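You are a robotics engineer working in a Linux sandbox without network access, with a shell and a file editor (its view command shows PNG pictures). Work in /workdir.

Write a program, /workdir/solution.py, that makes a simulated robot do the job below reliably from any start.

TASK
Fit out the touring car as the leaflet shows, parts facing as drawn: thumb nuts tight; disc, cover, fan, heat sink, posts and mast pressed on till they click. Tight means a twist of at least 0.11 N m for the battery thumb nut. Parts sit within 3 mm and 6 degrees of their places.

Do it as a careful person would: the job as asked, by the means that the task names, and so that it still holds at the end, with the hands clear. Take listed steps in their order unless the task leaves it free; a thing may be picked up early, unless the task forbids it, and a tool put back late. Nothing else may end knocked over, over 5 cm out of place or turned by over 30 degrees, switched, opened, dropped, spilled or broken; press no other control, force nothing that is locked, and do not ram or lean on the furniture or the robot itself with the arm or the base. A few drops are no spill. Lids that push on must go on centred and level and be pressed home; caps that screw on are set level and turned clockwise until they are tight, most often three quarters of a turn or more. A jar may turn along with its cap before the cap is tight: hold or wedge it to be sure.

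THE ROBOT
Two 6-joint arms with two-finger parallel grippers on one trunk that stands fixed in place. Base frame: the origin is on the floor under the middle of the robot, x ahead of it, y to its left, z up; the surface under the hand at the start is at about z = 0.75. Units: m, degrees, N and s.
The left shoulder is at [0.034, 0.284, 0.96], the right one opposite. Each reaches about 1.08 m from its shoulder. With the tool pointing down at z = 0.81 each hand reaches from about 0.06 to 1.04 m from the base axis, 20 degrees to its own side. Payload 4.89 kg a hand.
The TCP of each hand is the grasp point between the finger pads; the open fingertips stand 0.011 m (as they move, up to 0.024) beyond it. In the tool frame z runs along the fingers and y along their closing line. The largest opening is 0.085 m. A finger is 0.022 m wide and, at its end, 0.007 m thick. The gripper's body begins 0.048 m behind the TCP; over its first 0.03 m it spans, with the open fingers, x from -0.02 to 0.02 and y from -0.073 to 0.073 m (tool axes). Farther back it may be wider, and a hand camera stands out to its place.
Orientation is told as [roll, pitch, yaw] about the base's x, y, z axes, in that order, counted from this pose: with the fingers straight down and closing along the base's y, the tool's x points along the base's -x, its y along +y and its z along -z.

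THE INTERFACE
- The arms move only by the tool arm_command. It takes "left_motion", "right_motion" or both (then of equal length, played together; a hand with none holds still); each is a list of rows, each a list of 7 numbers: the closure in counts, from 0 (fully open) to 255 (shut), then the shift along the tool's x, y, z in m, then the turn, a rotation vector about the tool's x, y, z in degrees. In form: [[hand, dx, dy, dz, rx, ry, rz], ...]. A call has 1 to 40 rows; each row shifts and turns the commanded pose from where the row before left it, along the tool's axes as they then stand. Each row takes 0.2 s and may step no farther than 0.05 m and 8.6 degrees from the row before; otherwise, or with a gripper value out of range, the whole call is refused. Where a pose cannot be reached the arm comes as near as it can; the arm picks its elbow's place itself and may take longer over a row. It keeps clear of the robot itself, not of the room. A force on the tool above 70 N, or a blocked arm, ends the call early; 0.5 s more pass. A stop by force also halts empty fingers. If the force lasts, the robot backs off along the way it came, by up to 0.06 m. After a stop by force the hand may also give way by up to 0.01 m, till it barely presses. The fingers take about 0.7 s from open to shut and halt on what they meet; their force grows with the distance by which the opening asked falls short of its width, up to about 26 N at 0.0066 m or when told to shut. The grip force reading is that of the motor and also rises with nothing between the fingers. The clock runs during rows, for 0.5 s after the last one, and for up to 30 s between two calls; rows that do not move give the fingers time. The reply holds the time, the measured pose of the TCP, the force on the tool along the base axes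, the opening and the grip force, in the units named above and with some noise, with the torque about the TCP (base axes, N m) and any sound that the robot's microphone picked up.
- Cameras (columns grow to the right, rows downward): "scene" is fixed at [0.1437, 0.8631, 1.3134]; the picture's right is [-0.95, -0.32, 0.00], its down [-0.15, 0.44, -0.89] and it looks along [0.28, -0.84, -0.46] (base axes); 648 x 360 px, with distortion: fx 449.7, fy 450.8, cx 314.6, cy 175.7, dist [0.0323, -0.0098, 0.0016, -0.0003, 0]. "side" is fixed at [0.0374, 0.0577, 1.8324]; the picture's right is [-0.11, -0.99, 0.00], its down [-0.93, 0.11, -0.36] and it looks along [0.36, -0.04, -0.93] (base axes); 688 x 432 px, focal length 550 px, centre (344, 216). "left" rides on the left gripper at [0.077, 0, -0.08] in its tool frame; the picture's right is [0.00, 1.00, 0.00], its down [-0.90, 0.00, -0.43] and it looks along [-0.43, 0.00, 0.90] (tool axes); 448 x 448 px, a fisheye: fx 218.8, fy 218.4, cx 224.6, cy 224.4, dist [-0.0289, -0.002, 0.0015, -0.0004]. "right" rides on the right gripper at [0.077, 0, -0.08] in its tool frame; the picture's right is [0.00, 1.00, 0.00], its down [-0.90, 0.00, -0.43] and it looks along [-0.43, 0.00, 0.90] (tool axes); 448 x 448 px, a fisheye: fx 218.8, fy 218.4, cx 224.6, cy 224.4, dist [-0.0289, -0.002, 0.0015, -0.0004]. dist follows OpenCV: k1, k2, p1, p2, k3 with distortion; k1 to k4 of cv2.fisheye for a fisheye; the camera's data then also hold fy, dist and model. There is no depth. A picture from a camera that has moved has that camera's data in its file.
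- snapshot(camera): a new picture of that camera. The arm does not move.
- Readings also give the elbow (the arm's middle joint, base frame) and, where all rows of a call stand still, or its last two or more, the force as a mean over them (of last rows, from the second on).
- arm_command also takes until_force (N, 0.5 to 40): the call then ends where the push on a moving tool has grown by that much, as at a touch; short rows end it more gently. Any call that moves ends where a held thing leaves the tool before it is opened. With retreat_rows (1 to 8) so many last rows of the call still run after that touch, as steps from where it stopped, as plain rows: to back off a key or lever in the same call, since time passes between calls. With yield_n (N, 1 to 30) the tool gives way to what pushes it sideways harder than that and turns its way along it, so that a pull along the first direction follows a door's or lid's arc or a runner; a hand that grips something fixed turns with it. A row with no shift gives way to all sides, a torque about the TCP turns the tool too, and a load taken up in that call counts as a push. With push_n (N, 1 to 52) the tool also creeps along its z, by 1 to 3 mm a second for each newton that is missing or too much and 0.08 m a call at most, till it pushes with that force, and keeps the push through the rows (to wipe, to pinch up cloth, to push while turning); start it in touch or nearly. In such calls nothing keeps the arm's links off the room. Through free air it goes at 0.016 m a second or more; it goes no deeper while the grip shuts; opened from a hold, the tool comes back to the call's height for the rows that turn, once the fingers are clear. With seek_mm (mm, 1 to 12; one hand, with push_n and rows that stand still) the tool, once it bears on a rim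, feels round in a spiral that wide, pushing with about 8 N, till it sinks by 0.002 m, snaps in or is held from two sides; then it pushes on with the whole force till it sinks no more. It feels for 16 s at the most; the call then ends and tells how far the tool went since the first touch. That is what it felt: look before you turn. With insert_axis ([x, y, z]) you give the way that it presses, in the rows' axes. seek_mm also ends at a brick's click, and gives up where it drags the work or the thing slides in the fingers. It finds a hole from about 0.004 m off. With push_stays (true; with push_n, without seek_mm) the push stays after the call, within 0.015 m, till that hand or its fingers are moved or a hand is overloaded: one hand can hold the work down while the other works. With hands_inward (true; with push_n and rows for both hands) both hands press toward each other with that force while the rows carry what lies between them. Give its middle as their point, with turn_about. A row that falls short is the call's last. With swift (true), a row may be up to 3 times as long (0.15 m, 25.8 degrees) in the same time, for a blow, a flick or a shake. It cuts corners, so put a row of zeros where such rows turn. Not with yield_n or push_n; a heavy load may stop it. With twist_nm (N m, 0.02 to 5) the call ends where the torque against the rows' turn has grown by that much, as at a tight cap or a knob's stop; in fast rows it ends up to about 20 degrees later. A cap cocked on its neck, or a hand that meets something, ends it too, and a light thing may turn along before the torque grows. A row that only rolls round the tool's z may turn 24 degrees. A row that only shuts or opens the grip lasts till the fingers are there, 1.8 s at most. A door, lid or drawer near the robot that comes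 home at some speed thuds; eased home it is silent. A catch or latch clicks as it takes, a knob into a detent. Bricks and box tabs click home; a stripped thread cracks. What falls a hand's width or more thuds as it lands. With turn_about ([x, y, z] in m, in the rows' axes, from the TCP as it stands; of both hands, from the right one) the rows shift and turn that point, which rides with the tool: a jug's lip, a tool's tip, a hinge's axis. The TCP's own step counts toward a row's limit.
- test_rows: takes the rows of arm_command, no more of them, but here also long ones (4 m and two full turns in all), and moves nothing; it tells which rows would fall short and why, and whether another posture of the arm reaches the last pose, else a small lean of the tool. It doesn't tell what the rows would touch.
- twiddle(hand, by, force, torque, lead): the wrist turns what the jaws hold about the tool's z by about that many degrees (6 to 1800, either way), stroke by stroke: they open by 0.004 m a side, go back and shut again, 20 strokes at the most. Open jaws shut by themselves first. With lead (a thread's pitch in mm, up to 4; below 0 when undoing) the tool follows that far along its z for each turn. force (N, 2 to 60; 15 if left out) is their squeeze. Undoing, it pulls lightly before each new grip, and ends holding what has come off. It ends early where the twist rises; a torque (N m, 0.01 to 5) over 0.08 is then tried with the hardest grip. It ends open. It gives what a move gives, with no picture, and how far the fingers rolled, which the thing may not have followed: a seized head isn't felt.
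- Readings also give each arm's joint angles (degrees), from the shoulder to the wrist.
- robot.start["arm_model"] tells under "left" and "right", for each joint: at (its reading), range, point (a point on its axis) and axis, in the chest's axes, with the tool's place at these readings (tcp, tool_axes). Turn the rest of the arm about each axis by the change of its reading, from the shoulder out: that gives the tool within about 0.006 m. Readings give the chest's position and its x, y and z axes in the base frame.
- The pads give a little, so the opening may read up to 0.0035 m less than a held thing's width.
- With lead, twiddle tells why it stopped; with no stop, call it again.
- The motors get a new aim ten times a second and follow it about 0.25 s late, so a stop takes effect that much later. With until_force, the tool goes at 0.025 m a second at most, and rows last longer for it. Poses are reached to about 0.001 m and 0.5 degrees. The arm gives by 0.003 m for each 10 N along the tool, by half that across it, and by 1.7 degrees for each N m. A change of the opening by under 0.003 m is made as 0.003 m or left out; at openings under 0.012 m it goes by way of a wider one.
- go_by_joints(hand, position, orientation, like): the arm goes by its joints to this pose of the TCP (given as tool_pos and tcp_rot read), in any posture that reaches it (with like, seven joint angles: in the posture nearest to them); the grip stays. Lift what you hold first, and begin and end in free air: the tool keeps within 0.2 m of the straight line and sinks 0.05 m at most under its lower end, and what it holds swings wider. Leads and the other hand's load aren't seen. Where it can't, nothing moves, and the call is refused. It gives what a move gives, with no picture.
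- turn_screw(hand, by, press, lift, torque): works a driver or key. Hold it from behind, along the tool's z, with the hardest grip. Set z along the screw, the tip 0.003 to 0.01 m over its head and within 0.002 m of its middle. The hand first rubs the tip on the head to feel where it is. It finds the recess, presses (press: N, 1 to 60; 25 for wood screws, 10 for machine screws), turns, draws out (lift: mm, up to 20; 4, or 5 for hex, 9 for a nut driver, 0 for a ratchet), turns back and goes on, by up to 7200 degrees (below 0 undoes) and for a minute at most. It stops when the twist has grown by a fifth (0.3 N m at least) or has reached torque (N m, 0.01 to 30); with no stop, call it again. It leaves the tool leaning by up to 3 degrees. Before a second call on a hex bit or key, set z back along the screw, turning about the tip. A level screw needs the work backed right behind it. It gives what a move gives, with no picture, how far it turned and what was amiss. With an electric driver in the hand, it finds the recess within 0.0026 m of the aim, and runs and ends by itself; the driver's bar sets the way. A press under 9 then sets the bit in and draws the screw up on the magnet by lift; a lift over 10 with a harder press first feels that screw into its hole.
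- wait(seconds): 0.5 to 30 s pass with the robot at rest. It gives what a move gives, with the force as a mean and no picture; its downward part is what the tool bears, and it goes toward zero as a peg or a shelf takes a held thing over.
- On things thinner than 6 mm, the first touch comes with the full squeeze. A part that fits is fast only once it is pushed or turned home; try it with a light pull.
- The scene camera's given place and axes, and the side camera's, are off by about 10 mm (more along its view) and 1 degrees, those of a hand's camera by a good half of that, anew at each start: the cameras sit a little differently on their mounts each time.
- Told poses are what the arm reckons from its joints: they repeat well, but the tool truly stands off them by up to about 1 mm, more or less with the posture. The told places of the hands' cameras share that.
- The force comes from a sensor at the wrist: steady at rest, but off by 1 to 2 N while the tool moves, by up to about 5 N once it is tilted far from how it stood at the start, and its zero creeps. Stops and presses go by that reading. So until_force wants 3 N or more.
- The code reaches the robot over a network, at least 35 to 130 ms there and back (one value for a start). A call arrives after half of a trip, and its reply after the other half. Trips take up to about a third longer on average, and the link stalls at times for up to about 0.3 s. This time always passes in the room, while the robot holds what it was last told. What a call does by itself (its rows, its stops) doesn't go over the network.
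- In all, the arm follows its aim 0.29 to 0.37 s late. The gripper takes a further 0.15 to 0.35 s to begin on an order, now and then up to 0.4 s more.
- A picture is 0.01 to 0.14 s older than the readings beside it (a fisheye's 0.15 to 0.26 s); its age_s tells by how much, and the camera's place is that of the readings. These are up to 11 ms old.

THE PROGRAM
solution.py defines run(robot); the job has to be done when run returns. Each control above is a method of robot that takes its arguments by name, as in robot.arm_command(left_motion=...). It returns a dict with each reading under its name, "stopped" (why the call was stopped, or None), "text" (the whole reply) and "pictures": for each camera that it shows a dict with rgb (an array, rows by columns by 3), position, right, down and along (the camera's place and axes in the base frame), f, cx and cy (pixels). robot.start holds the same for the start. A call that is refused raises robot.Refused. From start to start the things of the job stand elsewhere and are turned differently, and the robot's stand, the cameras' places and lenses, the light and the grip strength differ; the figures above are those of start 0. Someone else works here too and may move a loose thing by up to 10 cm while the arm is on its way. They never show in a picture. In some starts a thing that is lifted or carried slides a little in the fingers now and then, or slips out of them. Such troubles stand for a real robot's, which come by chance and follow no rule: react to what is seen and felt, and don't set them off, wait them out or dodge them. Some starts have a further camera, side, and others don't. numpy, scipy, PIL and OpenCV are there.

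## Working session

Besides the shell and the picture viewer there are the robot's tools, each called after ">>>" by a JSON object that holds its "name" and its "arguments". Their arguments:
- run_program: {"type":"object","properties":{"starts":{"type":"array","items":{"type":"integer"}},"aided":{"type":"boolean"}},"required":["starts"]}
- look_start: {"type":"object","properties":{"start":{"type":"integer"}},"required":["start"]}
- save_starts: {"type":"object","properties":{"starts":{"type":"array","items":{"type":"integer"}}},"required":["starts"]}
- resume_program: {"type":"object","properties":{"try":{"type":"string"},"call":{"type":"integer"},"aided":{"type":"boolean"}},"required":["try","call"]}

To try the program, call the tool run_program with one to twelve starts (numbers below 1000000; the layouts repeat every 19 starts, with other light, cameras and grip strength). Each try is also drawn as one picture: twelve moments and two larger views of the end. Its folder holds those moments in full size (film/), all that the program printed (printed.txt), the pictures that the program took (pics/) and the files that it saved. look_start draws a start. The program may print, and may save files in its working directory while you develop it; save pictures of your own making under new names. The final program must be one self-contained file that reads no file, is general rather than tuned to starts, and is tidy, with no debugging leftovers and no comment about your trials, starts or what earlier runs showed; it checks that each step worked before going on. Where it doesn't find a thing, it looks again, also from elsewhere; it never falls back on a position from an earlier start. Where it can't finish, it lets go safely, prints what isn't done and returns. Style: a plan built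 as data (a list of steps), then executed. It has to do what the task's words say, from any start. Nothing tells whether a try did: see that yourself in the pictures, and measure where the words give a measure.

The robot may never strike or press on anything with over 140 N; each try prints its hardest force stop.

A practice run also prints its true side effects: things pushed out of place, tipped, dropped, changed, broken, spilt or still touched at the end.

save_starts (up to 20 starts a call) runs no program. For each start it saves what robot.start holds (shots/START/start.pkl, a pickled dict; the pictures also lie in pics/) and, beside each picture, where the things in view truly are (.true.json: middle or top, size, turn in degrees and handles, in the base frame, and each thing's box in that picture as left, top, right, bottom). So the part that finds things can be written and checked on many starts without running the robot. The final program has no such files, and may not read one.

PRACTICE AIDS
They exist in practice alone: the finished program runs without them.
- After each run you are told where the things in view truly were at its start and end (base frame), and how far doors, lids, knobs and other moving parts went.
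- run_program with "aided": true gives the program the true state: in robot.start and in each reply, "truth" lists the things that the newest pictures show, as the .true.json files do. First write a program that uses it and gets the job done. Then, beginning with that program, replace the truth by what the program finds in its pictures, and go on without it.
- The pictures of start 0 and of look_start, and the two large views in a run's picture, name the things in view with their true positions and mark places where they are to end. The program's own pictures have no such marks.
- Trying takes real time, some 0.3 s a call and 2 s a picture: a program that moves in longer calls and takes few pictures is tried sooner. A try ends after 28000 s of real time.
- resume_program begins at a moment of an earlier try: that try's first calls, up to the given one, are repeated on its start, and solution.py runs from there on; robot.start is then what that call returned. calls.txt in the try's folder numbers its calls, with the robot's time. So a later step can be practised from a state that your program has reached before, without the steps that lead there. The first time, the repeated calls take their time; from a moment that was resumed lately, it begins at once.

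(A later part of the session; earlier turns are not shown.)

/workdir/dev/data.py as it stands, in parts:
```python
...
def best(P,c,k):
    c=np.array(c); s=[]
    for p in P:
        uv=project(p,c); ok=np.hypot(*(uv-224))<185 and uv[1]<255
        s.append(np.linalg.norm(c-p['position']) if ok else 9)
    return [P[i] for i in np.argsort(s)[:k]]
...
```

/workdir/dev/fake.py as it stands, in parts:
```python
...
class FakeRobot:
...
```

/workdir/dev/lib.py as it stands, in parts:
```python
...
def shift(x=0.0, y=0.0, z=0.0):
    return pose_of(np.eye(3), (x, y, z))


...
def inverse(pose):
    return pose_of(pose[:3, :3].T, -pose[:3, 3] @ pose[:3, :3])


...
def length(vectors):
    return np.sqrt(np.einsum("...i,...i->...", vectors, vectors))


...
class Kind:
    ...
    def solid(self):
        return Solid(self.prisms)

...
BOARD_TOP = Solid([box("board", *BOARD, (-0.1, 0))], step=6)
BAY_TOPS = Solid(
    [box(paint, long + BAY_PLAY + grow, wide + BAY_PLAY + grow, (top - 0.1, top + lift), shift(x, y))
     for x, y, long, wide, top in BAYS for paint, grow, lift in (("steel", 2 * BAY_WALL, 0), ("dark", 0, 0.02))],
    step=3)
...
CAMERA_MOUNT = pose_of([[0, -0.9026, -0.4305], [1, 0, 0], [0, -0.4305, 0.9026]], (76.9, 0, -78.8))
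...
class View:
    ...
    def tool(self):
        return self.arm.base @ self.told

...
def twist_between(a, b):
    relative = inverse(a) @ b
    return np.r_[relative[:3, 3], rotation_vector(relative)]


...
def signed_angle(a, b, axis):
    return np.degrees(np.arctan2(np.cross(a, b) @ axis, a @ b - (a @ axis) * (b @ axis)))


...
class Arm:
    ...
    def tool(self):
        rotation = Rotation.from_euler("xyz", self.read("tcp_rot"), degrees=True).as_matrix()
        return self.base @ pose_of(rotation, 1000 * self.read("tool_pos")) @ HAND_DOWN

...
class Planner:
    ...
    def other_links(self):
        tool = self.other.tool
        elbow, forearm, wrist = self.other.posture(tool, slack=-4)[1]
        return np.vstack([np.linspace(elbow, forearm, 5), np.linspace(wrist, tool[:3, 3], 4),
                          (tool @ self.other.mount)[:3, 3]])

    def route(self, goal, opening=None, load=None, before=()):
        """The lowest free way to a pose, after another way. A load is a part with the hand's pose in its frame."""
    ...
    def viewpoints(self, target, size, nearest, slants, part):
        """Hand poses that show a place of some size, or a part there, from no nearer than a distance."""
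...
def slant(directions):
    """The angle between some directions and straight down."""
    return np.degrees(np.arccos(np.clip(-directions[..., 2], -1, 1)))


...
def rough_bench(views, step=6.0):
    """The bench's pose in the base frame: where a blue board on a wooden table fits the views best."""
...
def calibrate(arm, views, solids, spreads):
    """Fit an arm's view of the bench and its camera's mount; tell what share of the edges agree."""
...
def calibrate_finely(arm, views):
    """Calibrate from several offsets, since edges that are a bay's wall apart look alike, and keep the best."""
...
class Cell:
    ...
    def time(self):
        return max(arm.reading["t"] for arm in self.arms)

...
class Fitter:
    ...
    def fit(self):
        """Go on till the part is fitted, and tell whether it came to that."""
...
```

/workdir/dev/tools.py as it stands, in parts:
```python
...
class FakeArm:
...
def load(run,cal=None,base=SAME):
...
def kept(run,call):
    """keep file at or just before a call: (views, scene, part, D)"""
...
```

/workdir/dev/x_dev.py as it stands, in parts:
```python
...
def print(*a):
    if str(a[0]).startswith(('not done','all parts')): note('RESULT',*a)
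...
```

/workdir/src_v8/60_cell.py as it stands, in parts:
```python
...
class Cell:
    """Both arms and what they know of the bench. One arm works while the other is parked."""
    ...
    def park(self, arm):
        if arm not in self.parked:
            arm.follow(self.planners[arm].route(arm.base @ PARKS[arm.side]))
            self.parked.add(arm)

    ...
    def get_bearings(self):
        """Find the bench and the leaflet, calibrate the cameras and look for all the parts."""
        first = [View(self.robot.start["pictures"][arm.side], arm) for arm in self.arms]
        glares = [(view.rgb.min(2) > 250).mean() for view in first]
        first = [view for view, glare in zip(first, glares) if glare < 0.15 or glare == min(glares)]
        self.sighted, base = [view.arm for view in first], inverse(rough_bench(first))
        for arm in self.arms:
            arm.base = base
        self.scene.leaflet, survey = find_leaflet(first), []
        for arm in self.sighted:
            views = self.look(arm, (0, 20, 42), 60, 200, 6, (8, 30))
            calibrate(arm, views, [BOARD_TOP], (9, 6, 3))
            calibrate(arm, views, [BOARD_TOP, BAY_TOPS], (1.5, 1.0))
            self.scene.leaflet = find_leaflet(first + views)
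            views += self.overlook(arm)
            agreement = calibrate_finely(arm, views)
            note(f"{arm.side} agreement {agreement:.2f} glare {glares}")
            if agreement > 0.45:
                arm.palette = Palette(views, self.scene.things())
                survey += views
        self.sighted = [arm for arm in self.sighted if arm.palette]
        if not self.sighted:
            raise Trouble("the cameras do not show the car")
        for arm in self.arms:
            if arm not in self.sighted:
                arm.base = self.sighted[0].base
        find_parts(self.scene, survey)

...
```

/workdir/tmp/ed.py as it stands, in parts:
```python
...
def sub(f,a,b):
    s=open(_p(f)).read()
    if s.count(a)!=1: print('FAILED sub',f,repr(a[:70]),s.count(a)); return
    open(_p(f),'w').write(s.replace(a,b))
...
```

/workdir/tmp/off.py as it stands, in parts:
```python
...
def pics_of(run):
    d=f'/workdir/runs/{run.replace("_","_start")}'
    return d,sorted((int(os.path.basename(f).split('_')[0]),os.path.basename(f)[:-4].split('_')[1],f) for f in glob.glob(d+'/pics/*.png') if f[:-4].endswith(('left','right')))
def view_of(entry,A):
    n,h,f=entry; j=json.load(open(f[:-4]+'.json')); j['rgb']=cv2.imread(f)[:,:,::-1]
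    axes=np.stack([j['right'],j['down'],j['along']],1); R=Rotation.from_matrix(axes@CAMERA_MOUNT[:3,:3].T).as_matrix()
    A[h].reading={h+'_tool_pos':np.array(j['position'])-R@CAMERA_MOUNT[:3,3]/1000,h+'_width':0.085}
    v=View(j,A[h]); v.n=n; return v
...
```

```bash
cd /workdir && head -12 runs/027_start1009/log.txt | cut -c1-200; ls runs/027_start1009/pics | grep png | head -30 | tr '\n' ' '; cat src/55_calibration.py; python3 - <<'E'
import cv2,glob,numpy as np
F=sorted(glob.glob('/workdir/runs/027_start1009/pics/*left.png'))[:8]+sorted(glob.glob('/workdir/runs/027_start1009/pics/*right.png'))[:1]
I=[cv2.resize(cv2.imread(f),(336,336)) for f in F]
cv2.imwrite('/workdir/tmp/o.png',np.vstack([np.hstack(I[i:i+3]) for i in (0,3,6)]))
E
```

```text
56 58 left agreement 0.20 glare [np.float64(0.0), np.float64(0.027398557079081634)]
103 114 right agreement 0.78 glare [np.float64(0.0), np.float64(0.027398557079081634)]
103 114 missing ['disc']
103 114 motor
112 156   seen 0.69 odds 2.2 [-225.3 -163.7    2.4] [-180.  -22.  152.]
112 156   misfit 248.0 -44.6 106.9 
115 156   barred put [-345.   -73.4   26. ] [180. -60.  90.]
121 156   grip right seats=False c6.9 45/60 w60+4/10 to [-340.   -56.    18.2] [   0.    0. -120.]
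127 170   took: left 0.5 width 60.0/60.0 0.3
131 185   down: left 0.7
143 202   seen 0.65 odds 2.3 [-339.8  -55.4   18.6] [-180.  -12.   59.]
143 202   misfit 280.8 -28.4 121.1 
000_left.png 000_right.png 000_scene.png 000_side.png 006_left.png 009_left.png 013_left.png 017_left.png 020_left.png 023_left.png 027_left.png 031_left.png 034_left.png 038_left.png 041_left.png 045_left.png 048_left.png 052_left.png 055_left.png 059_left.png 062_left.png 066_left.png 073_right.png 076_right.png 080_right.png 084_right.png 087_right.png 090_right.png 094_right.png 098_right.png # ---------------------------------------------------------------------------------------------
# Finding the bench, and how each camera sits on its hand
# ---------------------------------------------------------------------------------------------

BOARD_HEIGHT = 766.0


def rough_bench(views, step=6.0):
    """The bench's pose in the base frame: where a blue board on a wooden table fits the views best."""
    grid = plan_grid(np.arange(-500, 1700, step), np.arange(-1100, 1100, step), BOARD_HEIGHT)
    blueness = np.zeros(grid.shape[:2], np.float32)
    for view in views:
        pixels = view.project(grid)
        colours = view.sample(pixels)
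        brightness = colours.mean(-1)
        tint = (colours[..., 2] - colours[..., 0]) / (3 * brightness + 60)
        seen = view.covers(pixels, 0.02) & (brightness > 0.5 * np.percentile(view.rgb, 75))
        blueness += seen * np.clip((tint + 0.05) / 0.08, -1, 1)
    reach, fits = np.arange(-600, 600, step), []
    for heading in np.arange(0, 360, 1.5):
        local = moved(turn(Z, -heading), plan_grid(reach, reach, 0))
        wood = within(local, ((-520, 420), (-230, TABLE[1][1]))) & ~within(local, MAT)
        board = within(local, BOARD) & ~within(local, ((-160, 200), (-110, 95)))
        pattern = (1.0 * board - (wood & ~within(local, BOARD))).astype(np.float32)
        _, score, _, (j, i) = cv2.minMaxLoc(cv2.matchTemplate(blueness, pattern, cv2.TM_CCORR))
        fits.append((score, heading, i, j))
    _, heading, i, j = max(fits)
    return placed(turn(Z, heading), grid[i, j] + (600, 600, 0))


def calibrate(arm, views, solids, spreads):
    """Fit an arm's view of the bench and its camera's mount; tell what share of the edges agree."""
    stiffness = np.diag(1 / np.square([5, 5, 10, 0.8, 0.8, 0.8, 40, 40, 3, 0.02, 0.02, 5]))
    for spread_px in spreads:
        contours, jacobians, reach = [], [], 2 * spread_px + 1
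        for view, solid in product(views, solids):
            contour = Contour(view, solid, SAME, [view.hand, (WHEELS, SAME)], reach)
            contours.append(contour)
            jacobians.append(np.c_[-twist_jacobian(contour, view.camera), twist_jacobian(contour, SAME)])
        for view in views[:6] if spread_px < 2 else []:
            contour = Contour(view, finger_pads(view.opening), view.tool, (), reach)
            contours.append(contour)
            jacobians.append(np.pad(-twist_jacobian(contour, view.camera), ((0, 0), (0, 6))))
        bench = inverse(arm.base)
        level = placed(turn(Z, signed_angle(X, bench[:3, 0], Z)), (*bench[:2, 3], BOARD_HEIGHT))
        pull = stiffness @ np.r_[twist_between(arm.mount, CAMERA_MOUNT), twist_between(bench, level)]
        change, _ = solve_steps(contours, jacobians, stiffness, pull, spread_px * np.array([1, 0.8, 0.7, 0.7]))
        arm.mount, arm.base = twisted(arm.mount, change[:6]), inverse(twisted(bench, change[6:]))
    found, total = np.sum([contour.support() for contour in contours], 0)
    return found / total


def calibrate_finely(arm, views):
    """Calibrate from several offsets, since edges that are a bay's wall apart look alike, and keep the best."""
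    best = 0, arm.base, arm.mount
    for offset in (0 * X, X, -X, Y, -Y, X, -X):
        arm.base, arm.mount = shift(*BAY_WALL * offset) @ best[1], best[2]
        agreement = calibrate(arm, views, [BOARD_TOP, BAY_TOPS], (1.5, 1.0, 0.8))
        if agreement > best[0]:
            best = agreement, arm.base, arm.mount
    agreement, arm.base, arm.mount = best
    return agreement


def find_leaflet(views):
    """The pose of the leaflet on its stand behind the board: a white sheet on a darker table."""
    def border(inset):
        corners = np.array([(-211, 200), (-211, 0), (211, 0), (211, 200)]) + inset * np.array(
            [(1, 0), (1, 1), (-1, 1), (-1, 0)])
        flat = np.vstack([np.linspace(a, b, 14) for a, b in zip(corners, corners[1:])])
        return moved(LEAFLET.prisms[0].frame, np.c_[flat, 0 * flat[:, 0]])

    headings = np.array([turn(Z, heading) for heading in range(-36, 37, 3)])
    places = plan_grid(range(-240, 240, 12), range(-330, -110, 10), TABLE_TOP + 3).reshape(-1, 3)
    scores = np.zeros((len(headings), len(places)))
    for view in views:
        paleness = view.rgb.min(2).astype(np.float32)
        paleness = cv2.blur(np.minimum(paleness / np.percentile(paleness, 95), 1), (5, 5))
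        for heading, row in zip(headings, scores):
            inner, outer = (view.project(places[:, None] + moved(heading, border(inset))) for inset in (12, -12))
            row += ((view.sample(inner, paleness) - view.sample(outer, paleness)) * view.covers(outer, 0.03)).sum(1)
    best_heading, best_place = np.unravel_index(scores.argmax(), scores.shape)
    return refine(LEAFLET, placed(headings[best_heading], places[best_place]), views,
                  lambda view: [view.hand, (CAR, SAME)], (5, 3, 1.5), (20, 20, 0.3, 0.1, 0.1, 5))
```

View /workdir/tmp/o.png

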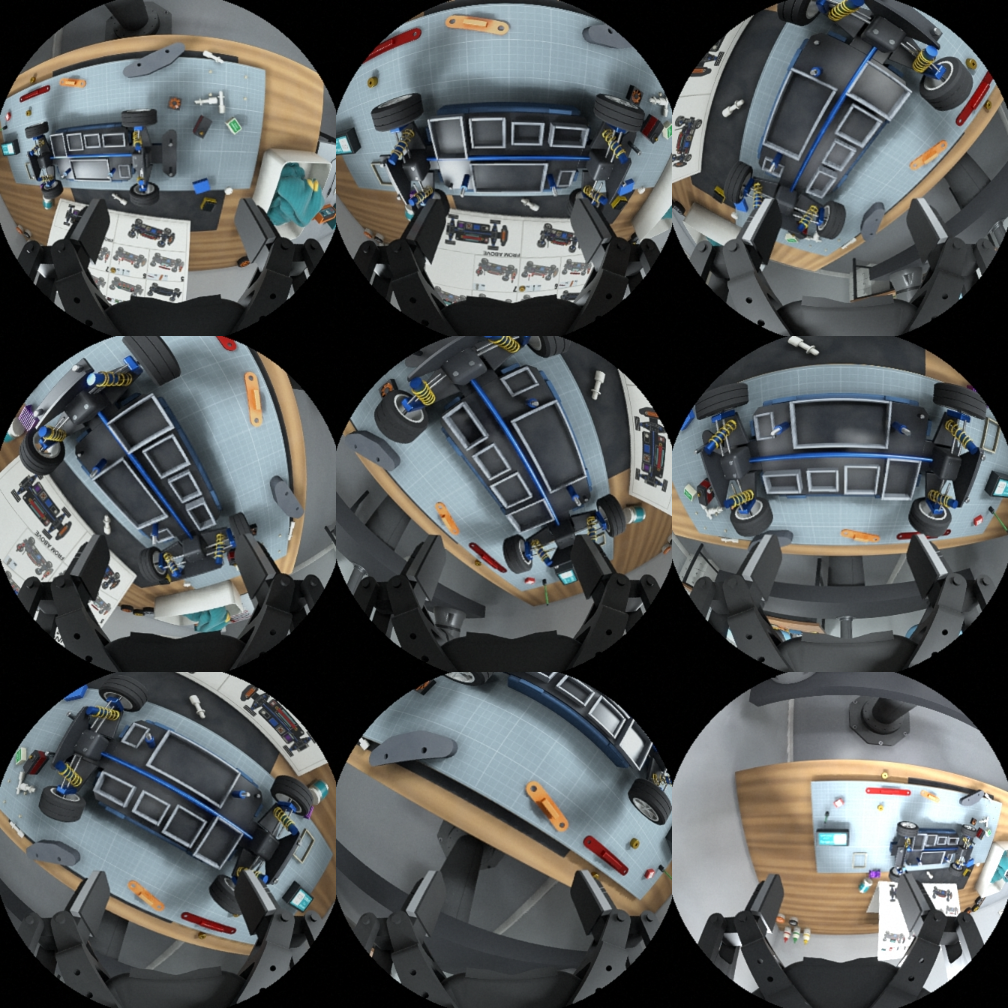

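```bash
cd /workdir && cat src/30_vision.py && cat dev/tools.py | head -90
```

```text
# ---------------------------------------------------------------------------------------------
# Pictures and edge fitting
# ---------------------------------------------------------------------------------------------

CAMERA_MOUNT = pose_of([[0, -0.9026, -0.4305], [1, 0, 0], [0, -0.4305, 0.9026]], (76.9, 0, -78.8))
FIELD_OF_VIEW = 0.985


def hidden(eye, points, screens):
    """Which points lie behind one of the screens, given as solids with their poses."""
    rays, depths = unit(points - eye), length(points - eye)
    behind = np.zeros(len(points), bool)
    for solid, pose in screens:
        behind |= solid.cast(moved(inverse(pose), eye), rays @ pose[:3, :3])[0] < depths - 1
    return behind


class View:
    """A picture from a hand's fisheye camera, with the pose and opening of that hand."""

    def __init__(self, picture, arm):
        axes = np.stack([picture["right"], picture["down"], picture["along"]], 1)
        rotation = Rotation.from_matrix(axes @ CAMERA_MOUNT[:3, :3].T).as_matrix()
        self.arm, self.told = arm, pose_of(rotation, 1000 * arm.read("tool_pos"))
        self.opening = round(arm.opening, 1)
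        self.rgb = np.ascontiguousarray(picture["rgb"])
        self.focal = np.array([picture["f"], picture["fy"]])
        self.centre = np.array([picture["cx"], picture["cy"]])
        self.bend = np.asarray(picture["dist"], float)

    @property
    def tool(self):
        return self.arm.base @ self.told

    @property
    def camera(self):
        return self.tool @ self.arm.mount

    @property
    def hand(self):
        return hand_solid(self.opening), self.tool

    @property
    def eye(self):
        return self.camera[:3, 3]

    def stretch(self, angle):
        square, k = angle * angle, self.bend.tolist()
        return 1 + square * (k[0] + square * (k[1] + square * (k[2] + square * k[3])))

    def project(self, points):
        x, y, z = np.moveaxis(moved(inverse(self.camera).astype(np.result_type(points, np.float32)), points), -1, 0)
        radius = np.sqrt(x * x + y * y) + 1e-6
        angle = np.minimum(np.arctan2(radius, z), 1.5)
        scale, (fx, fy), (cx, cy) = angle * self.stretch(angle) / radius, self.focal.tolist(), self.centre.tolist()
        return np.stack([cx + fx * x * scale, cy + fy * y * scale], -1)

    def rays(self, pixels):
        flat = (pixels - self.centre) / self.focal
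        angle = radius = length(flat) + 1e-9
        for _ in range(4):
            angle = radius / self.stretch(angle)
        return np.c_[flat * (np.sin(angle) / radius)[:, None], np.cos(angle)] @ self.camera[:3, :3].T

    def slopes(self, points):
        """How far each point's pixel moves for a millimetre along x, y and z: (..., 3, 2)."""
        points = points[..., None, :]
        return (self.project(points + 0.1 * np.eye(3)) - self.project(points - 0.1 * np.eye(3))) / 0.2

    def covers(self, pixels, margin=0.0):
        return length((pixels - self.centre) / self.focal) < FIELD_OF_VIEW - margin

    def sample(self, pixels, image=None):
        flat = pixels.astype(np.float32).reshape(len(pixels), -1, 2)
        image = self.rgb.astype(np.float32) if image is None else image
        values = cv2.remap(image, flat, None, cv2.INTER_LINEAR, borderMode=cv2.BORDER_REPLICATE)
        return values.reshape(pixels.shape[:-1] + image.shape[2:])


class Contour:
    """The edges of a solid that a view should show, and the picture's contrast across them."""

    STEP = 0.5

    def __init__(self, view, solid, pose, screens=(), reach=5.0):
        eye, rows = moved(inverse(pose), view.eye), solid.edges
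        sight = unit(rows[:, :3] - eye)
        first, second = (sight * rows[:, 6:9]).sum(1) < 0, (sight * rows[:, 9:]).sum(1) < 0
        sharp = (rows[:, 6:9] * rows[:, 9:]).sum(1) < 0.8
        drawn = (first != second) | (sharp & first)
        drawn &= view.covers(view.project(moved(pose, rows[:, :3])), 0.03)
        rows, sight = rows[drawn], sight[drawn]

        depth = length(rows[:, :3] - eye)
        across = np.cross(sight, rows[:, 3:6])
        probes = [solid.cast(eye, unit(sight + sign * 0.002 * unit(across))) for sign in (1, -1)]
        (left, left_prism, left_normal), (right, right_prism, right_normal) = probes
        paints = [np.where(np.isfinite(left), solid.paints[left_prism], ""),
                  np.where(np.isfinite(right), solid.paints[right_prism], "")]
        plain = paints[0] == paints[1]
        flush = plain & ((left_normal * right_normal).sum(1) > 0.8)
        keep = (np.abs(np.minimum(left, right) - depth) < 1 + 0.012 * depth) & ~flush
        keep &= length(across) > 0.3
        keep[keep] = ~hidden(view.eye, moved(pose, rows[keep, :3]), screens)

        self.view, self.local, self.plain = view, rows[keep, :3], plain[keep]
        self.paints = paints[0][keep], paints[1][keep]
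        self.points = moved(pose, self.local)
        self.pixels, slopes = view.project(self.points), view.slopes(self.points)
        along = np.einsum("nk,nkj->nj", rows[keep, 3:6] @ pose[:3, :3].T, slopes)
        self.share = np.minimum(length(along) * solid.step / 3, 1) * np.where(self.plain, 0.4, 1)
        self.along = unit(along)
        self.normal = self.along[:, ::-1] * (1, -1)
        self.pull = np.einsum("nkj,nj->nk", slopes, self.normal)
        self.find_steps(reach)

    def find_steps(self, reach):
        """Look along each edge's normal for steps in colour: their offsets and strengths."""
        offsets = np.arange(-reach - 2 * self.STEP, reach + 2.1 * self.STEP, self.STEP)
        if not len(self.pixels):
            self.offsets = self.strengths = np.zeros((0, len(offsets) - 4))
            return
        lines = self.pixels[:, None] + offsets[:, None] * self.normal[:, None]
        colours = self.view.sample(lines[:, None] + np.array([-1.2, 0, 1.2])[:, None, None]
                                   * self.along[:, None, None]).mean(1)
        contrast = length(colours[:, 2:] - colours[:, :-2])
        before, peak, after = contrast[:, :-2], contrast[:, 1:-1], contrast[:, 2:]
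        bend = np.minimum(before + after - 2 * peak, -1e-6)
        self.offsets = offsets[2:-2] + self.STEP * np.clip((before - after) / (2 * bend), -0.5, 0.5)
        relative = peak / (6 + 0.06 * colours[:, 2:-2].mean(2))
        self.strengths = np.where((peak >= before) & (peak > after), relative ** 2 / (1 + relative ** 2), 0)
        self.strengths *= np.sqrt(peak / (peak.max(1, keepdims=True) + 1e-6))

    def match(self, travel, spread_px):
        """The offset of the likeliest step from each edge once that has travelled, and its weight."""
        misses = self.offsets - travel[:, None]
        weights = self.strengths * np.exp(-0.5 * np.square(misses / spread_px))
        rows, best = np.arange(len(misses)), weights.argmax(1)
        return misses[rows, best], weights[rows, best] * self.share

    def support(self):
        """How much of the contour lies on steps in the picture, and how much there is of it."""
        return self.match(np.zeros(len(self.pixels)), 0.8)[1].sum(), self.share.sum()


def solve_steps(contours, jacobians, stiffness, pull, spreads):
    """The change of some unknowns that lays contours on the steps, against a linear prior."""
    change = np.zeros(len(stiffness))
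    for spread_px in spreads:
        matrix, vector = stiffness.copy(), pull - stiffness @ change
        for contour, jacobian in zip(contours, jacobians):
            misses, weights = contour.match(jacobian @ change, spread_px)
            weighted = jacobian.T * weights / (0.4 + 0.3 * spread_px) ** 2
            matrix += weighted @ jacobian
            vector += weighted @ misses
        change = change + np.linalg.solve(matrix + 1e-3 * np.eye(len(change)), vector)
    return change, matrix


def twist_jacobian(contour, frame):
    """Pixels across each edge for a shift (mm) along and a turn (degrees) about a frame's axes."""
    pull, arms = contour.pull @ frame[:3, :3], moved(inverse(frame), contour.points)
    return np.c_[pull, np.radians(np.cross(arms, pull))]


def twisted(pose, twist):
    return pose @ shift(*twist[:3]) @ turn(twist[3:])


def twist_between(a, b):
    relative = inverse(a) @ b
    return np.r_[relative[:3, 3], rotation_vector(relative)]


def refine(solid, pose, views, screens, spreads=(3.0, 1.5, 0.8), doubt=(10,) * 3 + (30,) * 3, axes=None):
    """Fit a pose to the edges in the views; doubt bounds its change along the axes of a frame."""
    axes = placed(pose if axes is None else axes, pose[:3, 3])
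    stiffness, frame, held = np.diag(1 / np.square(doubt)), axes, inverse(axes) @ pose
    for spread_px in spreads:
        contours = [Contour(view, solid, frame @ held, screens(view), 2 * spread_px + 1) for view in views]
        change, _ = solve_steps(contours, [twist_jacobian(c, frame) for c in contours], stiffness,
                                stiffness @ twist_between(frame, axes), spread_px * np.array([1, 0.8, 0.7, 0.7]))
        frame = twisted(frame, change)
    return frame @ held


import sys,os; sys.path.insert(0,'/workdir/dev')
os.environ['OPENBLAS_NUM_THREADS']='1'
from lib import *
import pickle, time
KINDS = (MOTOR, CONTROLLER, RECEIVER, SERVO, HEAT_SINK, FAN, COVER, DISC, FOAM, TRANSPONDER, BATTERY, PLATE, STRAP, MAST, NUT, POST)
np.set_printoptions(suppress=True,linewidth=170,precision=2)
class FakeArm:
    def __init__(s,side,base=SAME,mount=CAMERA_MOUNT): s.side,s.base,s.mount=side,base,mount
    def read(s,n): return np.array(s.reading[f'{s.side}_{n}'],float)
    @property
    def opening(s): return 1000*float(s.read('width'))
def load(run,cal=None,base=SAME):
    L=pickle.load(open(f'/workdir/runs/{run}/log.pkl','rb')); out=[]
    C=pickle.load(open(f'/workdir/runs/{cal}/calib.pkl','rb')) if cal else dict(left=np.zeros(6),right=np.zeros(6))
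    A={h:FakeArm(h,base,CAMERA_MOUNT@shift(*(1000*C[h][:3]))@turn(np.degrees(C[h][3:]))) for h in ('left','right')}
    for l in L:
        h=list(l['pictures'])[0]; A[h].reading=l
        v=View(l['pictures'][h],A[h]); v.side=h
        v.tag=l['tag']; out.append(v)
    return out
T0=shift(543.2,25,766)@turn(Z,89.94)
def nearest(V,c,k):
    c=np.array(c,float); s=[]
    for v in V:
        uv=v.project(c); ok=length(uv-224)<190 and (uv[1]<250 or (uv[1]<320 and abs(uv[0]-224)<40 and v.opening>80))
        s.append(length(c-v.eye) if ok else 9e9)
    return [V[i] for i in np.argsort(s)[:k] if s[i]<9e9]
def gam(i,g=0.75): return (255*(i/255.)**g).astype(np.uint8)
def overlay(v,items,c,size,n=300,screens=(),dots=True):
    c=np.array(c,float); uv=v.project(c); half=max(8,int(size/2/length(c-v.eye)*219)); k=n/(2*half)
    o=np.round(uv)-half
    M=np.array([[k,0,-k*o[0]],[0,k,-k*o[1]]]); im=gam(cv2.warpAffine(v.rgb[:,:,::-1].copy(),M,(n,n),flags=cv2.INTER_CUBIC))
    for solid,pose in items:
        ct=Contour(v,solid,pose,screens)
        m,w=ct.match(np.zeros(len(ct.pixels)),0.8)
        for p,ww,sh in zip(ct.pixels,w,ct.share):
            q=(p-o)*k
            if dots: cv2.circle(im,(int(q[0]*8),int(q[1]*8)),7,(0,255,0) if ww>0.35*sh else (0,0,255),-1,cv2.LINE_AA,3)
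    return im
def sheet(rows,f):
    w=max(len(r) for r in rows)
    cv2.imwrite(f,np.vstack([np.hstack(list(r)+[r[0]*0]*(w-len(r))) for r in rows]))
def fit_params(make,params,insts,free=None,spreads=(3,2,1.2,0.8,0.8),sd=3.0,doubt=(10,10,10,30,30,30),per_view=0.0,screens=lambda v:(),step=1.0):
    """insts: list of [pose, views]; fits poses and shared dims"""
    names=list(free if free is not None else params); p0=dict(params); P=dict(params)
    for sp in spreads:
        S=Solid(make(**P),step); D=[]
        base=np.vstack([np.array([[*a,*b] for a,b,_,_ in pr.edges()]) for pr in S.prisms])
        for nme in names:
            S2=make(**{**P,nme:P[nme]+0.01}); D.append((np.vstack([np.array([[*a,*b] for a,b,_,_ in pr.edges()]) for pr in S2])-base)/0.01)
        D=np.array(D).reshape(len(names),len(base),6); nv=sum(len(vs) for _,vs in insts) if per_view else 0
        n=len(names)+6*len(insts)+2*nv; cs=[];Js=[];iv=0
        ab=base[:,3:]-base[:,:3]; ll=(ab*ab).sum(1)+1e-9
        for i,(pose,vs) in enumerate(insts):
            for v in vs:
                c=Contour(v,S,pose,screens(v),2*sp+1); J=np.zeros((len(c.pixels),n))
                J[:,len(names)+6*i:len(names)+6*i+6]=twist_jacobian(c,pose)
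                if len(c.pixels):
                    t=np.clip((c.local@ab.T-(base[:,:3]*ab).sum(1))/ll,0,1)
                    d2=(c.local**2).sum(1)[:,None]-2*(c.local@base[:,:3].T+t*(c.local@ab.T))+(base[:,:3]**2).sum(1)+2*t*(base[:,:3]*ab).sum(1)+t*t*ll
                    e=d2.argmin(1); tt=t[np.arange(len(e)),e][:,None]
                    dP=D[:,e,:3]*(1-tt)+D[:,e,3:]*tt
                    J[:,:len(names)]=(dP*(c.pull@pose[:3,:3])).sum(2).T
                    if per_view: J[:,n-2*nv+2*iv:n-2*nv+2*iv+2]=c.normal
                iv+=1; cs.append(c);Js.append(J)
        st=np.diag(1/np.square(np.r_[[sd]*len(names),list(doubt)*len(insts),[per_view]*2*nv]))
        pull=np.zeros(n); pull[:len(names)]=[(p0[k]-P[k])/sd**2 for k in names]
        ch,M=solve_steps(cs,Js,st,pull,sp*np.array([1,.8,.7,.7]))
        for j,k in enumerate(names): P[k]+=ch[j]
        for i,I in enumerate(insts): I[0]=twisted(I[0],ch[len(names)+6*i:len(names)+6*i+6])
    s=np.sqrt(np.diag(np.linalg.inv(M)))
    print(' '.join(f'{k}={P[k]:.2f}'+('?' if s[j]>0.25 else '') for j,k in enumerate(names)))
    return P,Solid(make(**P),step)
def show_pose(T): return f'{T[:3,3]} rot {Rotation.from_matrix(T[:3,:3]).as_euler("xyz",degrees=True)}'
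def note(*a): pass
def load_views(run,name='views.pkl'):
    D=pickle.load(open(f'/workdir/runs/{run}/{name}','rb')); A={h:FakeArm(h,*x) for h,x in D['arms'].items()}; V=[]
    for d in D['views']:
        v=View.__new__(View); v.__dict__.update(d); v.arm=A[d['side']]; V.append(v)
    D['A']=A
    return V,D
NAMES={'car servo':SERVO,'car receiver':RECEIVER,'car speed controller':CONTROLLER,'car motor':MOTOR,'race battery':BATTERY,'battery strap':STRAP,'foam bumper':FOAM,'bumper plate':PLATE,'lap transponder':TRANSPONDER,'servo disc':DISC,'receiver cover':COVER,'cooling fan':FAN,'motor heat sink':HEAT_SINK,'battery thumb nut':NUT,'body shell post':POST}
RUNS=[0,1,2,5,7,9,12,14,16,17,18,3]
def truths(T,base): return [(NAMES[t['name']],base@shift(*(1000*np.array(t['centre'])))@turn(Z,t['yaw']),t['tilt']) for t in T if t['name'] in NAMES]
import lib,glob
lib.note=note; lib.KEEP=lambda *a:None; lib.show_pose=show_pose; lib.DEBUG=lambda *a:None
def kept(run,call):
    """keep file at or just before a call: (views, scene, part, D)"""
    d=f'/workdir/runs/{run.replace("_","_start")}/keep'; fs=[f for f in sorted(glob.glob(d+'/[0-9]*.pkl')) if int(os.path.basename(f)[:4])<=int(call)]
    D=pickle.load(open(fs[-1],'rb')); A={h:FakeArm(h,*x) for h,x in D['arms'].items()}; V=[]
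```

```bash
cd /workdir && cat > tmp/cal1.py <<'E'
from off import *
def sh(a): 
    b=inverse(a.base); return f'bench {b[:3,3]} yaw {signed_angle(X,b[:3,0],Z):.2f} mount {twist_between(CAMERA_MOUNT,a.mount)}'
run=sys.argv[1]; d,P=pics_of(run); A={h:FakeArm(h) for h in('left','right')}
first=[view_of(e,A) for e in P if e[0]==0]; rest=[e for e in P if e[0]>0]
base=inverse(rough_bench(first))
for a in A.values(): a.base=base
print('rough',sh(A['left']))
for h,n in(('left',18),('right',15)):
    a=A[h]; V=[view_of(e,A) for e in [e for e in rest if e[1]==h][:n]]
    for s in (9,6,3): print(h,s,round(calibrate(a,V[:6],[BOARD_TOP],(s,)),2),sh(a))
    for s in (1.5,1): print(h,s,round(calibrate(a,V[:6],[BOARD_TOP,BAY_TOPS],(s,)),2),sh(a))
    print(h,'fine',round(calibrate_finely(a,V),2),sh(a))
E
./py tmp/cal1.py 027_1009
```

```text
rough bench [634.  22. 766.] yaw 90.00 mount [ 0.  0.  0. -0.  0.  0.]
left 9 0.17 bench [634.99  27.8  759.88] yaw 91.24 mount [ 27.59 -11.64   2.39  -1.65  -2.93  -1.54]
left 6 0.21 bench [634.46  26.49 764.46] yaw 92.87 mount [ 34.49 -15.73  -3.88  -2.59  -3.42  -2.97]
left 3 0.24 bench [634.49  29.71 764.99] yaw 94.20 mount [ 34.36 -12.62  -4.63  -1.83  -3.07  -4.32]
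left 1.5 0.18 bench [634.34  29.74 764.89] yaw 93.89 mount [ 34.52 -11.64  -4.06  -1.62  -3.22  -4.18]
left 1 0.19 bench [634.36  29.83 764.84] yaw 93.87 mount [ 34.1  -11.36  -4.07  -1.56  -3.18  -4.21]
left fine 0.19 bench [633.82  33.91 764.4 ] yaw 94.30 mount [ 30.88 -13.09  -3.45  -2.02  -2.31  -4.97]
right 9 0.13 bench [642.86  24.67 765.32] yaw 89.54 mount [ 0.8  -1.4   2.25 -0.92  0.03  0.59]
right 6 0.73 bench [642.75  23.9  765.66] yaw 89.72 mount [ 1.04 -0.93  2.34 -0.79  0.07  0.38]
right 3 0.8 bench [642.61  23.93 764.82] yaw 89.96 mount [ 1.02 -1.69  2.91 -0.8   0.18  0.14]
right 1.5 0.56 bench [642.69  25.38 764.69] yaw 89.92 mount [ 0.13 -1.68  2.95 -0.76  0.33  0.26]
right 1 0.81 bench [642.69  25.39 764.79] yaw 89.91 mount [ 0.13 -1.65  2.92 -0.75  0.33  0.27]
right fine 0.78 bench [642.67  25.45 764.8 ] yaw 89.94 mount [ 0.06 -1.59  2.95 -0.73  0.35  0.22]
```

```bash
cd /workdir && cat > tmp/cal2.py <<'E'
from off import *
half=int(sys.argv[1]); out=[]
runs=sorted(glob.glob('runs/02[2357]_start*'))[half::2]
for r in runs:
    run=r[5:].replace('_start','_'); d,P=pics_of(run); A={h:FakeArm(h) for h in('left','right')}
    first=[view_of(e,A) for e in P if e[0]==0]; rest=[e for e in P if e[0]>0]
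    first=[v for v in first if (v.rgb.min(2)>250).mean()<0.15]
    base=inverse(rough_bench(first)); line=run
    for v in first:
        a=v.arm; V=[view_of(e,A) for e in [e for e in rest if e[1]==a.side][:6]]; res=[]; t=time.time()
        for off in (0*X,X,-X,Y,-Y):
            a.base,a.mount=shift(*9*off)@base,CAMERA_MOUNT
            calibrate(a,V,[BOARD_TOP],(9,6,3)); g=calibrate(a,V,[BOARD_TOP,BAY_TOPS],(1.5,1.0)); res.append((g,a.base,a.mount))
        g,b,m=max(res,key=lambda x:x[0]); e=twist_between(inverse(b),inverse(base)); mm=twist_between(CAMERA_MOUNT,m)
        line+=f' | {a.side[0]} '+' '.join('%2d'%(100*x[0]) for x in res)+f' err {e[0]:.0f},{e[1]:.0f},{e[5]:.1f} m{length(mm[:3]):.0f}/{length(mm[3:]):.1f}'
    print(line,'%.0fs'%(time.time()-t),flush=True)
E
time ./all2 tmp/cal2.py 0 1
```

```text
022_42 | l 77 77 77 77 77 err -1,6,0.2 m8/0.6 | r 64 64 64 63 23 err -4,5,0.0 m12/0.3 1s
022_46 | l 79 79 78 79 78 err -16,-5,-0.0 m9/0.8 | r 78 79 78 79 78 err -16,-5,-0.1 m2/0.3 1s
022_48 | l 69 69 69 69 69 err -9,-1,-0.1 m7/0.4 | r 70 70 70 70 70 err -8,-0,0.2 m6/0.3 1s
022_52 | l 57 57 59 57 66 err -2,-7,-1.5 m4/0.7 | r 57 56 57 58 56 err -6,-7,-1.7 m4/1.1 1s
022_55 | l 79 79 79 79 23 err 1,5,0.2 m10/0.5 | r 78 78 78 78 20 err 2,6,0.3 m7/1.0 1s
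022_73 | l 75 75 75 75 75 err -5,-3,-1.4 m10/0.5 | r 80 80 80 80 80 err -6,-3,-1.4 m3/0.3 1s
023_190 | l 78 78 78 78 78 err 4,-1,0.1 m3/0.7 | r 75 75 75 75 24 err 3,-0,-1.1 m20/1.4 1s
023_192 | l 74 74 74 74 74 err -9,-9,-0.2 m9/0.4 | r 62 62 62 62 62 err -6,-10,0.0 m14/0.5 1s
023_194 | l 66 66 66 66 66 err -10,-1,0.2 m14/0.3 | r 61 61 61 61 61 err -10,-1,0.6 m12/1.2 1s
023_201 | l 80 80 80 80 80 err -5,-1,0.2 m7/0.2 | r 77 77 77 77 77 err -5,-1,0.1 m9/0.5 1s
023_206 | l 79 79 79 79 79 err 2,-3,0.1 m13/0.4 | r 81 81 81 81 81 err 0,-3,0.0 m8/0.9 1s
025_190 | l 78 78 78 78 78 err 4,-1,0.3 m3/0.6 | r 74 74 74 74 23 err 3,-0,-0.9 m21/1.3 1s
025_193 | l 79 79 79 79 79 err -1,-0,-0.2 m6/0.5 | r 80 80 80 80 80 err -1,-2,0.2 m7/1.0 1s
025_196 | l 78 78 78 78 78 err -10,1,0.3 m7/0.8 | r 79 79 79 79 79 err -11,1,0.1 m4/0.6 1s
025_198 | l 80 80 80 80 80 err -5,0,0.2 m3/0.2 | r 79 79 79 79 79 err -4,1,0.3 m8/0.7 1s
025_201 | l 80 80 80 80 80 err -5,-1,0.3 m6/0.2 | r 78 78 78 78 78 err -5,-1,0.1 m8/0.5 1s
025_205 | l 67 67 67 67 67 err -1,-9,0.4 m5/0.7 | r 69 69 69 69 69 err -2,-9,0.4 m11/0.8 1s
027_1009 | l 18 19 20 78 22 err -3,9,0.2 m15/0.4 | r 80 80 80 80 22 err -3,9,0.1 m3/0.9 1s
027_1012 | l 63 63 63 63 18 err -10,6,0.1 m7/0.6 | r 80 80 80 80 34 err -12,6,0.5 m8/0.8 1s
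027_1016 | l 72 72 72 72 72 err -9,-6,-1.2 m4/1.1 | r 80 80 80 80 80 err -8,-7,-1.3 m6/0.5 1s
027_1019 | l 73 73 73 73 73 err 1,-1,0.0 m4/0.8 | r 78 78 78 78 78 err 1,-0,0.1 m9/0.3 1s
027_1022 | l 77 77 77 77 22 err -7,9,-0.2 m9/0.9 | r 79 79 79 79 21 err -6,9,0.2 m5/0.7 1s
027_1024 | l 80 80 80 80 80 err -5,-1,-1.3 m6/0.4 | r 74 74 74 74 74 err -5,-2,-1.2 m3/0.1 1s
022_44 | l 78 78 78 78 78 err -4,1,0.2 m8/0.5 | r 65 65 65 65 65 err -1,2,0.1 m6/0.4 1s
022_47 | l 71 71 71 71 72 err -3,-1,0.2 m3/0.9 | r 72 72 72 72 72 err -4,-1,0.2 m5/0.6 1s
022_51 | l 74 74 74 74 74 err -5,-1,0.3 m10/0.6 | r 78 78 78 78 78 err -4,-0,0.4 m5/0.6 1s
022_53 | l 76 76 76 76 76 err -0,-3,-0.0 m9/1.0 | r 75 75 75 75 75 err -1,-3,0.3 m2/0.6 1s
022_62 | l 78 78 78 78 20 err -1,5,0.2 m12/0.7 | r 80 80 80 80 80 err -1,5,0.1 m3/0.6 1s
022_75 | l 79 79 79 79 79 err 1,-11,0.5 m5/1.1 | r 80 80 80 80 80 err 2,-11,0.1 m10/0.7 1s
023_191 | l 78 78 78 78 78 err -9,-5,-1.4 m5/0.4 | r 72 72 72 72 72 err -8,-5,-1.3 m5/0.6 1s
023_193 | l 78 78 78 78 78 err -1,-0,-0.1 m6/0.5 | r 78 78 78 78 78 err -1,-2,0.2 m8/1.0 1s
023_197 | l 61 61 61 61 61 err 3,5,0.2 m6/0.6 | r 81 81 81 81 33 err 0,5,0.2 m13/0.5 1s
023_202 | l 78 78 78 78 26 err -12,5,-0.1 m10/0.9 | r 80 80 80 80 80 err -11,4,-0.1 m8/0.5 1s
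023_208 | l 70 70 70 70 70 err -11,-5,0.1 m8/0.7 | r 79 79 79 79 79 err -12,-4,0.1 m4/0.5 1s
025_191 | l 78 78 78 78 78 err -9,-5,-1.4 m5/0.4 | r 71 71 71 71 71 err -8,-5,-1.1 m5/0.4 1s
025_195 | l 79 79 79 79 79 err -1,-1,0.1 m6/0.3 | r 78 78 78 78 78 err -1,-1,0.3 m6/0.5 1s
025_197 | l 63 63 63 63 63 err 2,5,-0.1 m5/0.5 | r 82 82 82 82 34 err 0,5,0.2 m13/0.5 1s
025_200 | l 77 77 77 77 77 err -21,5,0.2 m10/0.7 | r 77 77 77 77 77 err -20,5,0.4 m2/0.4 1s
025_203 | l 78 78 78 78 78 err -4,-2,-0.0 m3/0.6 | r 81 81 81 81 81 err -5,-1,0.2 m6/0.3 1s
025_208 | l 69 69 69 69 69 err -11,-5,0.2 m8/0.7 | r 77 77 77 77 77 err -11,-4,0.3 m5/0.6 1s
027_1011 | l 59 59 59 59 59 err -10,-0,-1.2 m13/0.9 | r 62 62 62 62 62 err -10,-1,-1.4 m8/0.8 1s
027_1014 | l 79 79 79 79 79 err -1,-1,0.2 m6/0.5 | r 79 79 79 79 79 err -2,-2,0.1 m10/0.6 1s
027_1017 | l 70 70 70 70 22 err -3,5,0.4 m11/0.8 | r 81 81 81 81 81 err -4,5,0.1 m3/0.7 1s
027_1021 | l 79 79 79 79 27 err -13,-1,-0.1 m14/0.2 | r 78 78 78 78 78 err -13,-1,-0.2 m2/0.8 1s
027_1023 | l 80 80 80 80 80 err -16,-2,-1.1 m5/1.0 | r 80 80 80 80 80 err -17,-3,-1.4 m11/0.6 1s
027_1025 | l 79 79 79 79 79 err -5,-5,0.1 m4/0.6 | r 79 79 79 79 79 err -5,-5,0.1 m9/0.3 1s
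real	0m53.433s
user	1m42.267s
sys	0m0.296s
```

```bash
cd /workdir && cat > tmp/cal3.py <<'E'
from off import *
for r in sorted(glob.glob('runs/02[257]_start*')):
    D=pickle.load(open(r+'/keep/step01.pkl','rb')); (bl,ml),(br,mr)=D['arms']['left'],D['arms']['right']
    ag=[l.split()[4] for l in open(r+'/log.txt') if 'agreement' in l]
    print(r[5:].replace('start',''),*ag,twist_between(inverse(bl),inverse(br)).round(1),'yaw %.2f %.2f'%tuple(signed_angle(X,inverse(b)[:3,0],Z) for b in(bl,br)),'z %.1f %.1f'%(inverse(bl)[2,3],inverse(br)[2,3]),'m',*[twist_between(CAMERA_MOUNT,m)[:3].round().astype(int) for m in(ml,mr)])
E
./py tmp/cal3.py
```

```text
022_42 0.71 0.77 [-0.4  0.2  0.8  0.  -0.1 -0.3] yaw 90.17 89.92 z 765.5 766.4 m [ 4 -4  5] [-2  7  9]
022_44 0.76 0.78 [ 0.1 -1.1  0.6 -0.1 -0.1 -0.2] yaw 90.05 89.82 z 765.5 766.0 m [-4  7 -1] [ 2  5 -2]
022_46 0.79 0.79 [ 0.2 -0.2 -0.3  0.  -0.  -0.3] yaw 90.11 89.85 z 766.3 766.0 m [ 4  0 -8] [ 0 -2 -1]
022_47 0.70 0.68 [ 0.9  0.1  0.9  0.1 -0.1 -0. ] yaw 89.98 89.95 z 765.8 766.7 m [2 1 1] [-4  2  3]
022_48 0.69 0.76 [-0.8 -1.3 -0.6 -0.1 -0.  -0.4] yaw 90.10 89.74 z 766.8 766.2 m [ 3 -1 -8] [-3 -3 -6]
022_51 0.76 0.78 [ 0.6 -0.3  0.3  0.  -0.1 -0.2] yaw 90.10 89.87 z 765.6 765.9 m [  0   2 -12] [1 3 4]
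022_52 0.70 0.68 [ 0.1  0.2 -0.5  0.1 -0.  -0. ] yaw 89.99 89.95 z 766.7 766.3 m [-2 -2 -3] [1 3 3]
022_53 0.76 0.71 [ 0.1  0.  -0.1  0.  -0.1 -0.2] yaw 90.08 89.92 z 766.2 766.1 m [ 1 -1 -9] [-1 -2 -1]
022_55 0.75 0.76 [-0.2 -0.4  0.4  0.1 -0.  -0.1] yaw 89.97 89.91 z 765.6 766.1 m [-7  8  0] [-1  2  6]
022_62 0.76 0.77 [ 0.  -0.1 -0.4  0.1 -0.1 -0.2] yaw 90.08 89.84 z 766.5 766.1 m [-4  8  8] [ 3 -1  1]
022_73 0.72 0.76 [ 0.6 -0.7 -0.5  0.  -0.  -0.2] yaw 90.11 89.90 z 766.0 765.5 m [-5  1 -9] [ 0  3 -2]
022_75 0.78 0.77 [-0.9 -0.6  0.   0.   0.  -0.1] yaw 90.10 90.03 z 765.7 765.7 m [-6 -2 -1] [-2 -7 -7]
025_190 0.75 0.79 [ 0.4 -0.5  0.3  0.1 -0.1 -0.2] yaw 90.02 89.87 z 766.2 766.6 m [-3  1 -1] [  0   5 -15]
025_191 0.75 0.69 [ 0.4  0.2 -0.  -0.  -0.  -0.2] yaw 90.05 89.84 z 766.0 766.0 m [ 4 -1 -1] [-4  0  3]
025_193 0.76 0.74 [ 0.2  0.6  1.1  0.1 -0.1 -0.2] yaw 90.07 89.88 z 766.7 767.8 m [ 4 -4  3] [-2  2  5]
025_195 0.78 0.74 [-0.1 -0.1  1.  -0.  -0.1 -0.2] yaw 90.09 89.90 z 765.7 766.7 m [4 5 0] [ 0 -2 -6]
025_196 0.78 0.76 [ 0.2 -0.5 -0.6 -0.  -0.  -0.2] yaw 90.00 89.79 z 766.2 765.6 m [ 6 -1  2] [2 1 3]
025_197 0.74 0.77 [-0.2  0.1 -0.6 -0.  -0.2 -0.3] yaw 90.11 89.85 z 766.6 766.0 m [0 2 4] [-7  1 11]
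025_198 0.79 0.78 [ 0.2 -0.5  0.6  0.  -0.  -0.3] yaw 90.10 89.84 z 765.1 765.7 m [ 2 -1  1] [1 3 7]
025_200 0.75 0.79 [ 0.3  0.1 -1.4  0.1 -0.1 -0.2] yaw 90.02 89.84 z 766.5 765.1 m [6 0 8] [ 1  1 -2]
025_201 0.78 0.77 [-0.2  0.1  0.4 -0.  -0.  -0.3] yaw 90.15 89.86 z 765.7 766.0 m [-6  2 -4] [ 2 -3  7]
025_203 0.76 0.79 [ 0.1 -1.1  0.1  0.  -0.  -0.2] yaw 90.03 89.86 z 766.1 766.2 m [-2  1 -2] [ 3  2 -5]
025_205 0.65 0.65 [ 0.9 -0.6  1.5 -0.1 -0.2  0. ] yaw 89.91 89.93 z 765.7 767.2 m [ 1  4 -2] [ -2  -4 -10]
025_208 0.66 0.74 [-0.1 -0.1  0.1  0.  -0.1 -0.1] yaw 90.12 90.01 z 766.1 766.2 m [ 7 -2 -2] [ 3 -2 -3]
027_1009 0.20 0.78 [0. 0. 0. 0. 0. 0.] yaw 89.93 89.93 z 765.0 765.0 m [ 37 -12  -6] [ 0 -2  3]
027_1011 0.68 0.71 [-0.2  0.8 -0.8  0.1 -0.1 -0.2] yaw 90.11 89.90 z 767.0 766.3 m [ -2  -2 -13] [ 5  6 -4]
027_1012 0.72 0.78 [-0.4  0.8 -1.3  0.1 -0.1 -0.2] yaw 90.04 89.85 z 766.5 765.2 m [0 3 6] [6 4 2]
027_1014 0.73 0.77 [ 0.4  0.3 -1.2  0.1 -0.1 -0. ] yaw 89.97 89.93 z 766.8 765.6 m [-3 -2 -6] [-10   0   2]
027_1016 0.69 0.77 [-0.5  0.1 -1.3  0.1 -0.  -0.1] yaw 90.04 89.90 z 767.1 765.8 m [ 1  1 -4] [1 3 4]
027_1017 0.64 0.78 [-0.1 -0.2 -0.8  0.  -0.  -0. ] yaw 89.90 89.89 z 766.6 765.7 m [ 0 -3 10] [1 2 1]
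027_1019 0.72 0.74 [-0.2 -0.3 -0.4  0.  -0.1 -0.3] yaw 90.12 89.83 z 766.3 765.9 m [-2 -2 -3] [ 0  0 -9]
027_1021 0.79 0.75 [-0.2 -0.3  1.  -0.  -0.1 -0.1] yaw 90.02 89.91 z 765.3 766.3 m [  8   7 -10] [ 1  1 -2]
027_1022 0.77 0.75 [-0.2  0.   0.3  0.  -0.1 -0.2] yaw 90.09 89.87 z 766.0 766.3 m [2 1 8] [1 5 2]
027_1023 0.76 0.78 [ 0.2  0.8 -0.7  0.1 -0.  -0.2] yaw 90.05 89.83 z 766.8 766.1 m [ 3  1 -4] [8 0 8]
027_1024 0.76 0.71 [-0.   1.  -0.1  0.1 -0.1 -0.1] yaw 90.05 89.93 z 765.8 765.7 m [-1 -2  5] [-1  3 -1]
027_1025 0.78 0.76 [ 0.2 -0.  -0.4  0.  -0.1 -0.1] yaw 90.12 90.05 z 766.1 765.7 m [-1 -1  3] [ 5 -4 -6]
```

```bash
cd /workdir && PYTHONPATH=tmp python3 - <<'E'
from ed import *
c='src/55_calibration.py'; e='src/60_cell.py'
sub(c,'''def calibrate_finely(arm, views):''','''def calibrate_roughly(arm, views):
    """Calibrate from several offsets, since the table's edge runs close beside the board's, and keep the best."""
    fits, base = [], arm.base
    for offset in (0 * X, X, -X, Y, -Y, 2 * Y):
        arm.base, arm.mount = shift(*9 * offset) @ base, CAMERA_MOUNT
        calibrate(arm, views, [BOARD_TOP], (9, 6, 3))
        fits.append((calibrate(arm, views, [BOARD_TOP, BAY_TOPS], (1.5, 1.0)), arm.base, arm.mount))
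    _, arm.base, arm.mount = max(fits, key=lambda fit: fit[0])


def calibrate_finely(arm, views):''')
sub(e,'''            calibrate(arm, views, [BOARD_TOP], (9, 6, 3))
            calibrate(arm, views, [BOARD_TOP, BAY_TOPS], (1.5, 1.0))
''','''            calibrate_roughly(arm, views)
''')
E
cat > tmp/t9.py <<'E'
from t1 import *
D=pickle.load(open('runs/027_start1009/keep/step02.pkl','rb'))
V,S,p,_=kept('027_1009',235); c=Cell(FakeRobot('027_1009'),S)
for a in c.arms: a.base,a.mount=D['arms'][a.side]
for a in c.arms[::-1]: c.park(a)
p=S.parts[2]; print(p.place); a=c.arms[1]; pl=c.planners[a]; r=p.kind.solid.radius
print(pl.other_links().round())
for sl in ((15,45),(60,)):
    W=pl.viewpoints(p.place,r,95+.6*r,sl,p); print(sl,len(W))
    for w in W:
        try: pl.route(w.tool); s='ok'
        except Trouble as t: s=str(t)
        print('  ',w.tool[:3,3].round(),'slant %.0f'%slant(w.tool[:3,2]),round(length(w.eye-p.place)),w.in_sight,s)
E
./py tmp/t9.py;  grep -v "^left_\|^right_" runs/027_start1009/log.txt | awk '$1>=232 && $1<=245' | cut -c1-200; sed -n 236,241p runs/027_start1009/calls.txt
```

```text
[ -38.78 -371.68    4.12]
[[273. 727. 576.]
 [333. 650. 589.]
 [393. 573. 601.]
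 [453. 497. 614.]
 [513. 420. 627.]
 [474. 263. 627.]
 [474. 263. 546.]
 [474. 263. 466.]
 [474. 263. 385.]
 [511. 354. 463.]]
(15, 45) 0
(60,) 0
236 343   near 0.59 577 free 0.59 578
236 343   seen 0.59 odds 0.7 [-25.   36.3  39.9] [ -1.  -1. 180.]
236 343   misfit 0.3 0.4 1.3 
236 343 receiver
236 343   TROUBLE the right camera cannot get a view of it 
237 347   TROUBLE the right camera cannot get a view of it 
240 354   TROUBLE the right camera cannot get a view of it 
243 357   TROUBLE the right camera cannot get a view of it 
236 343.0 s snapshot
237 346.9 s arm_command
238 348.3 s arm_command
239 348.4 s test_rows
240 354.1 s arm_command
241 355.5 s arm_command
```

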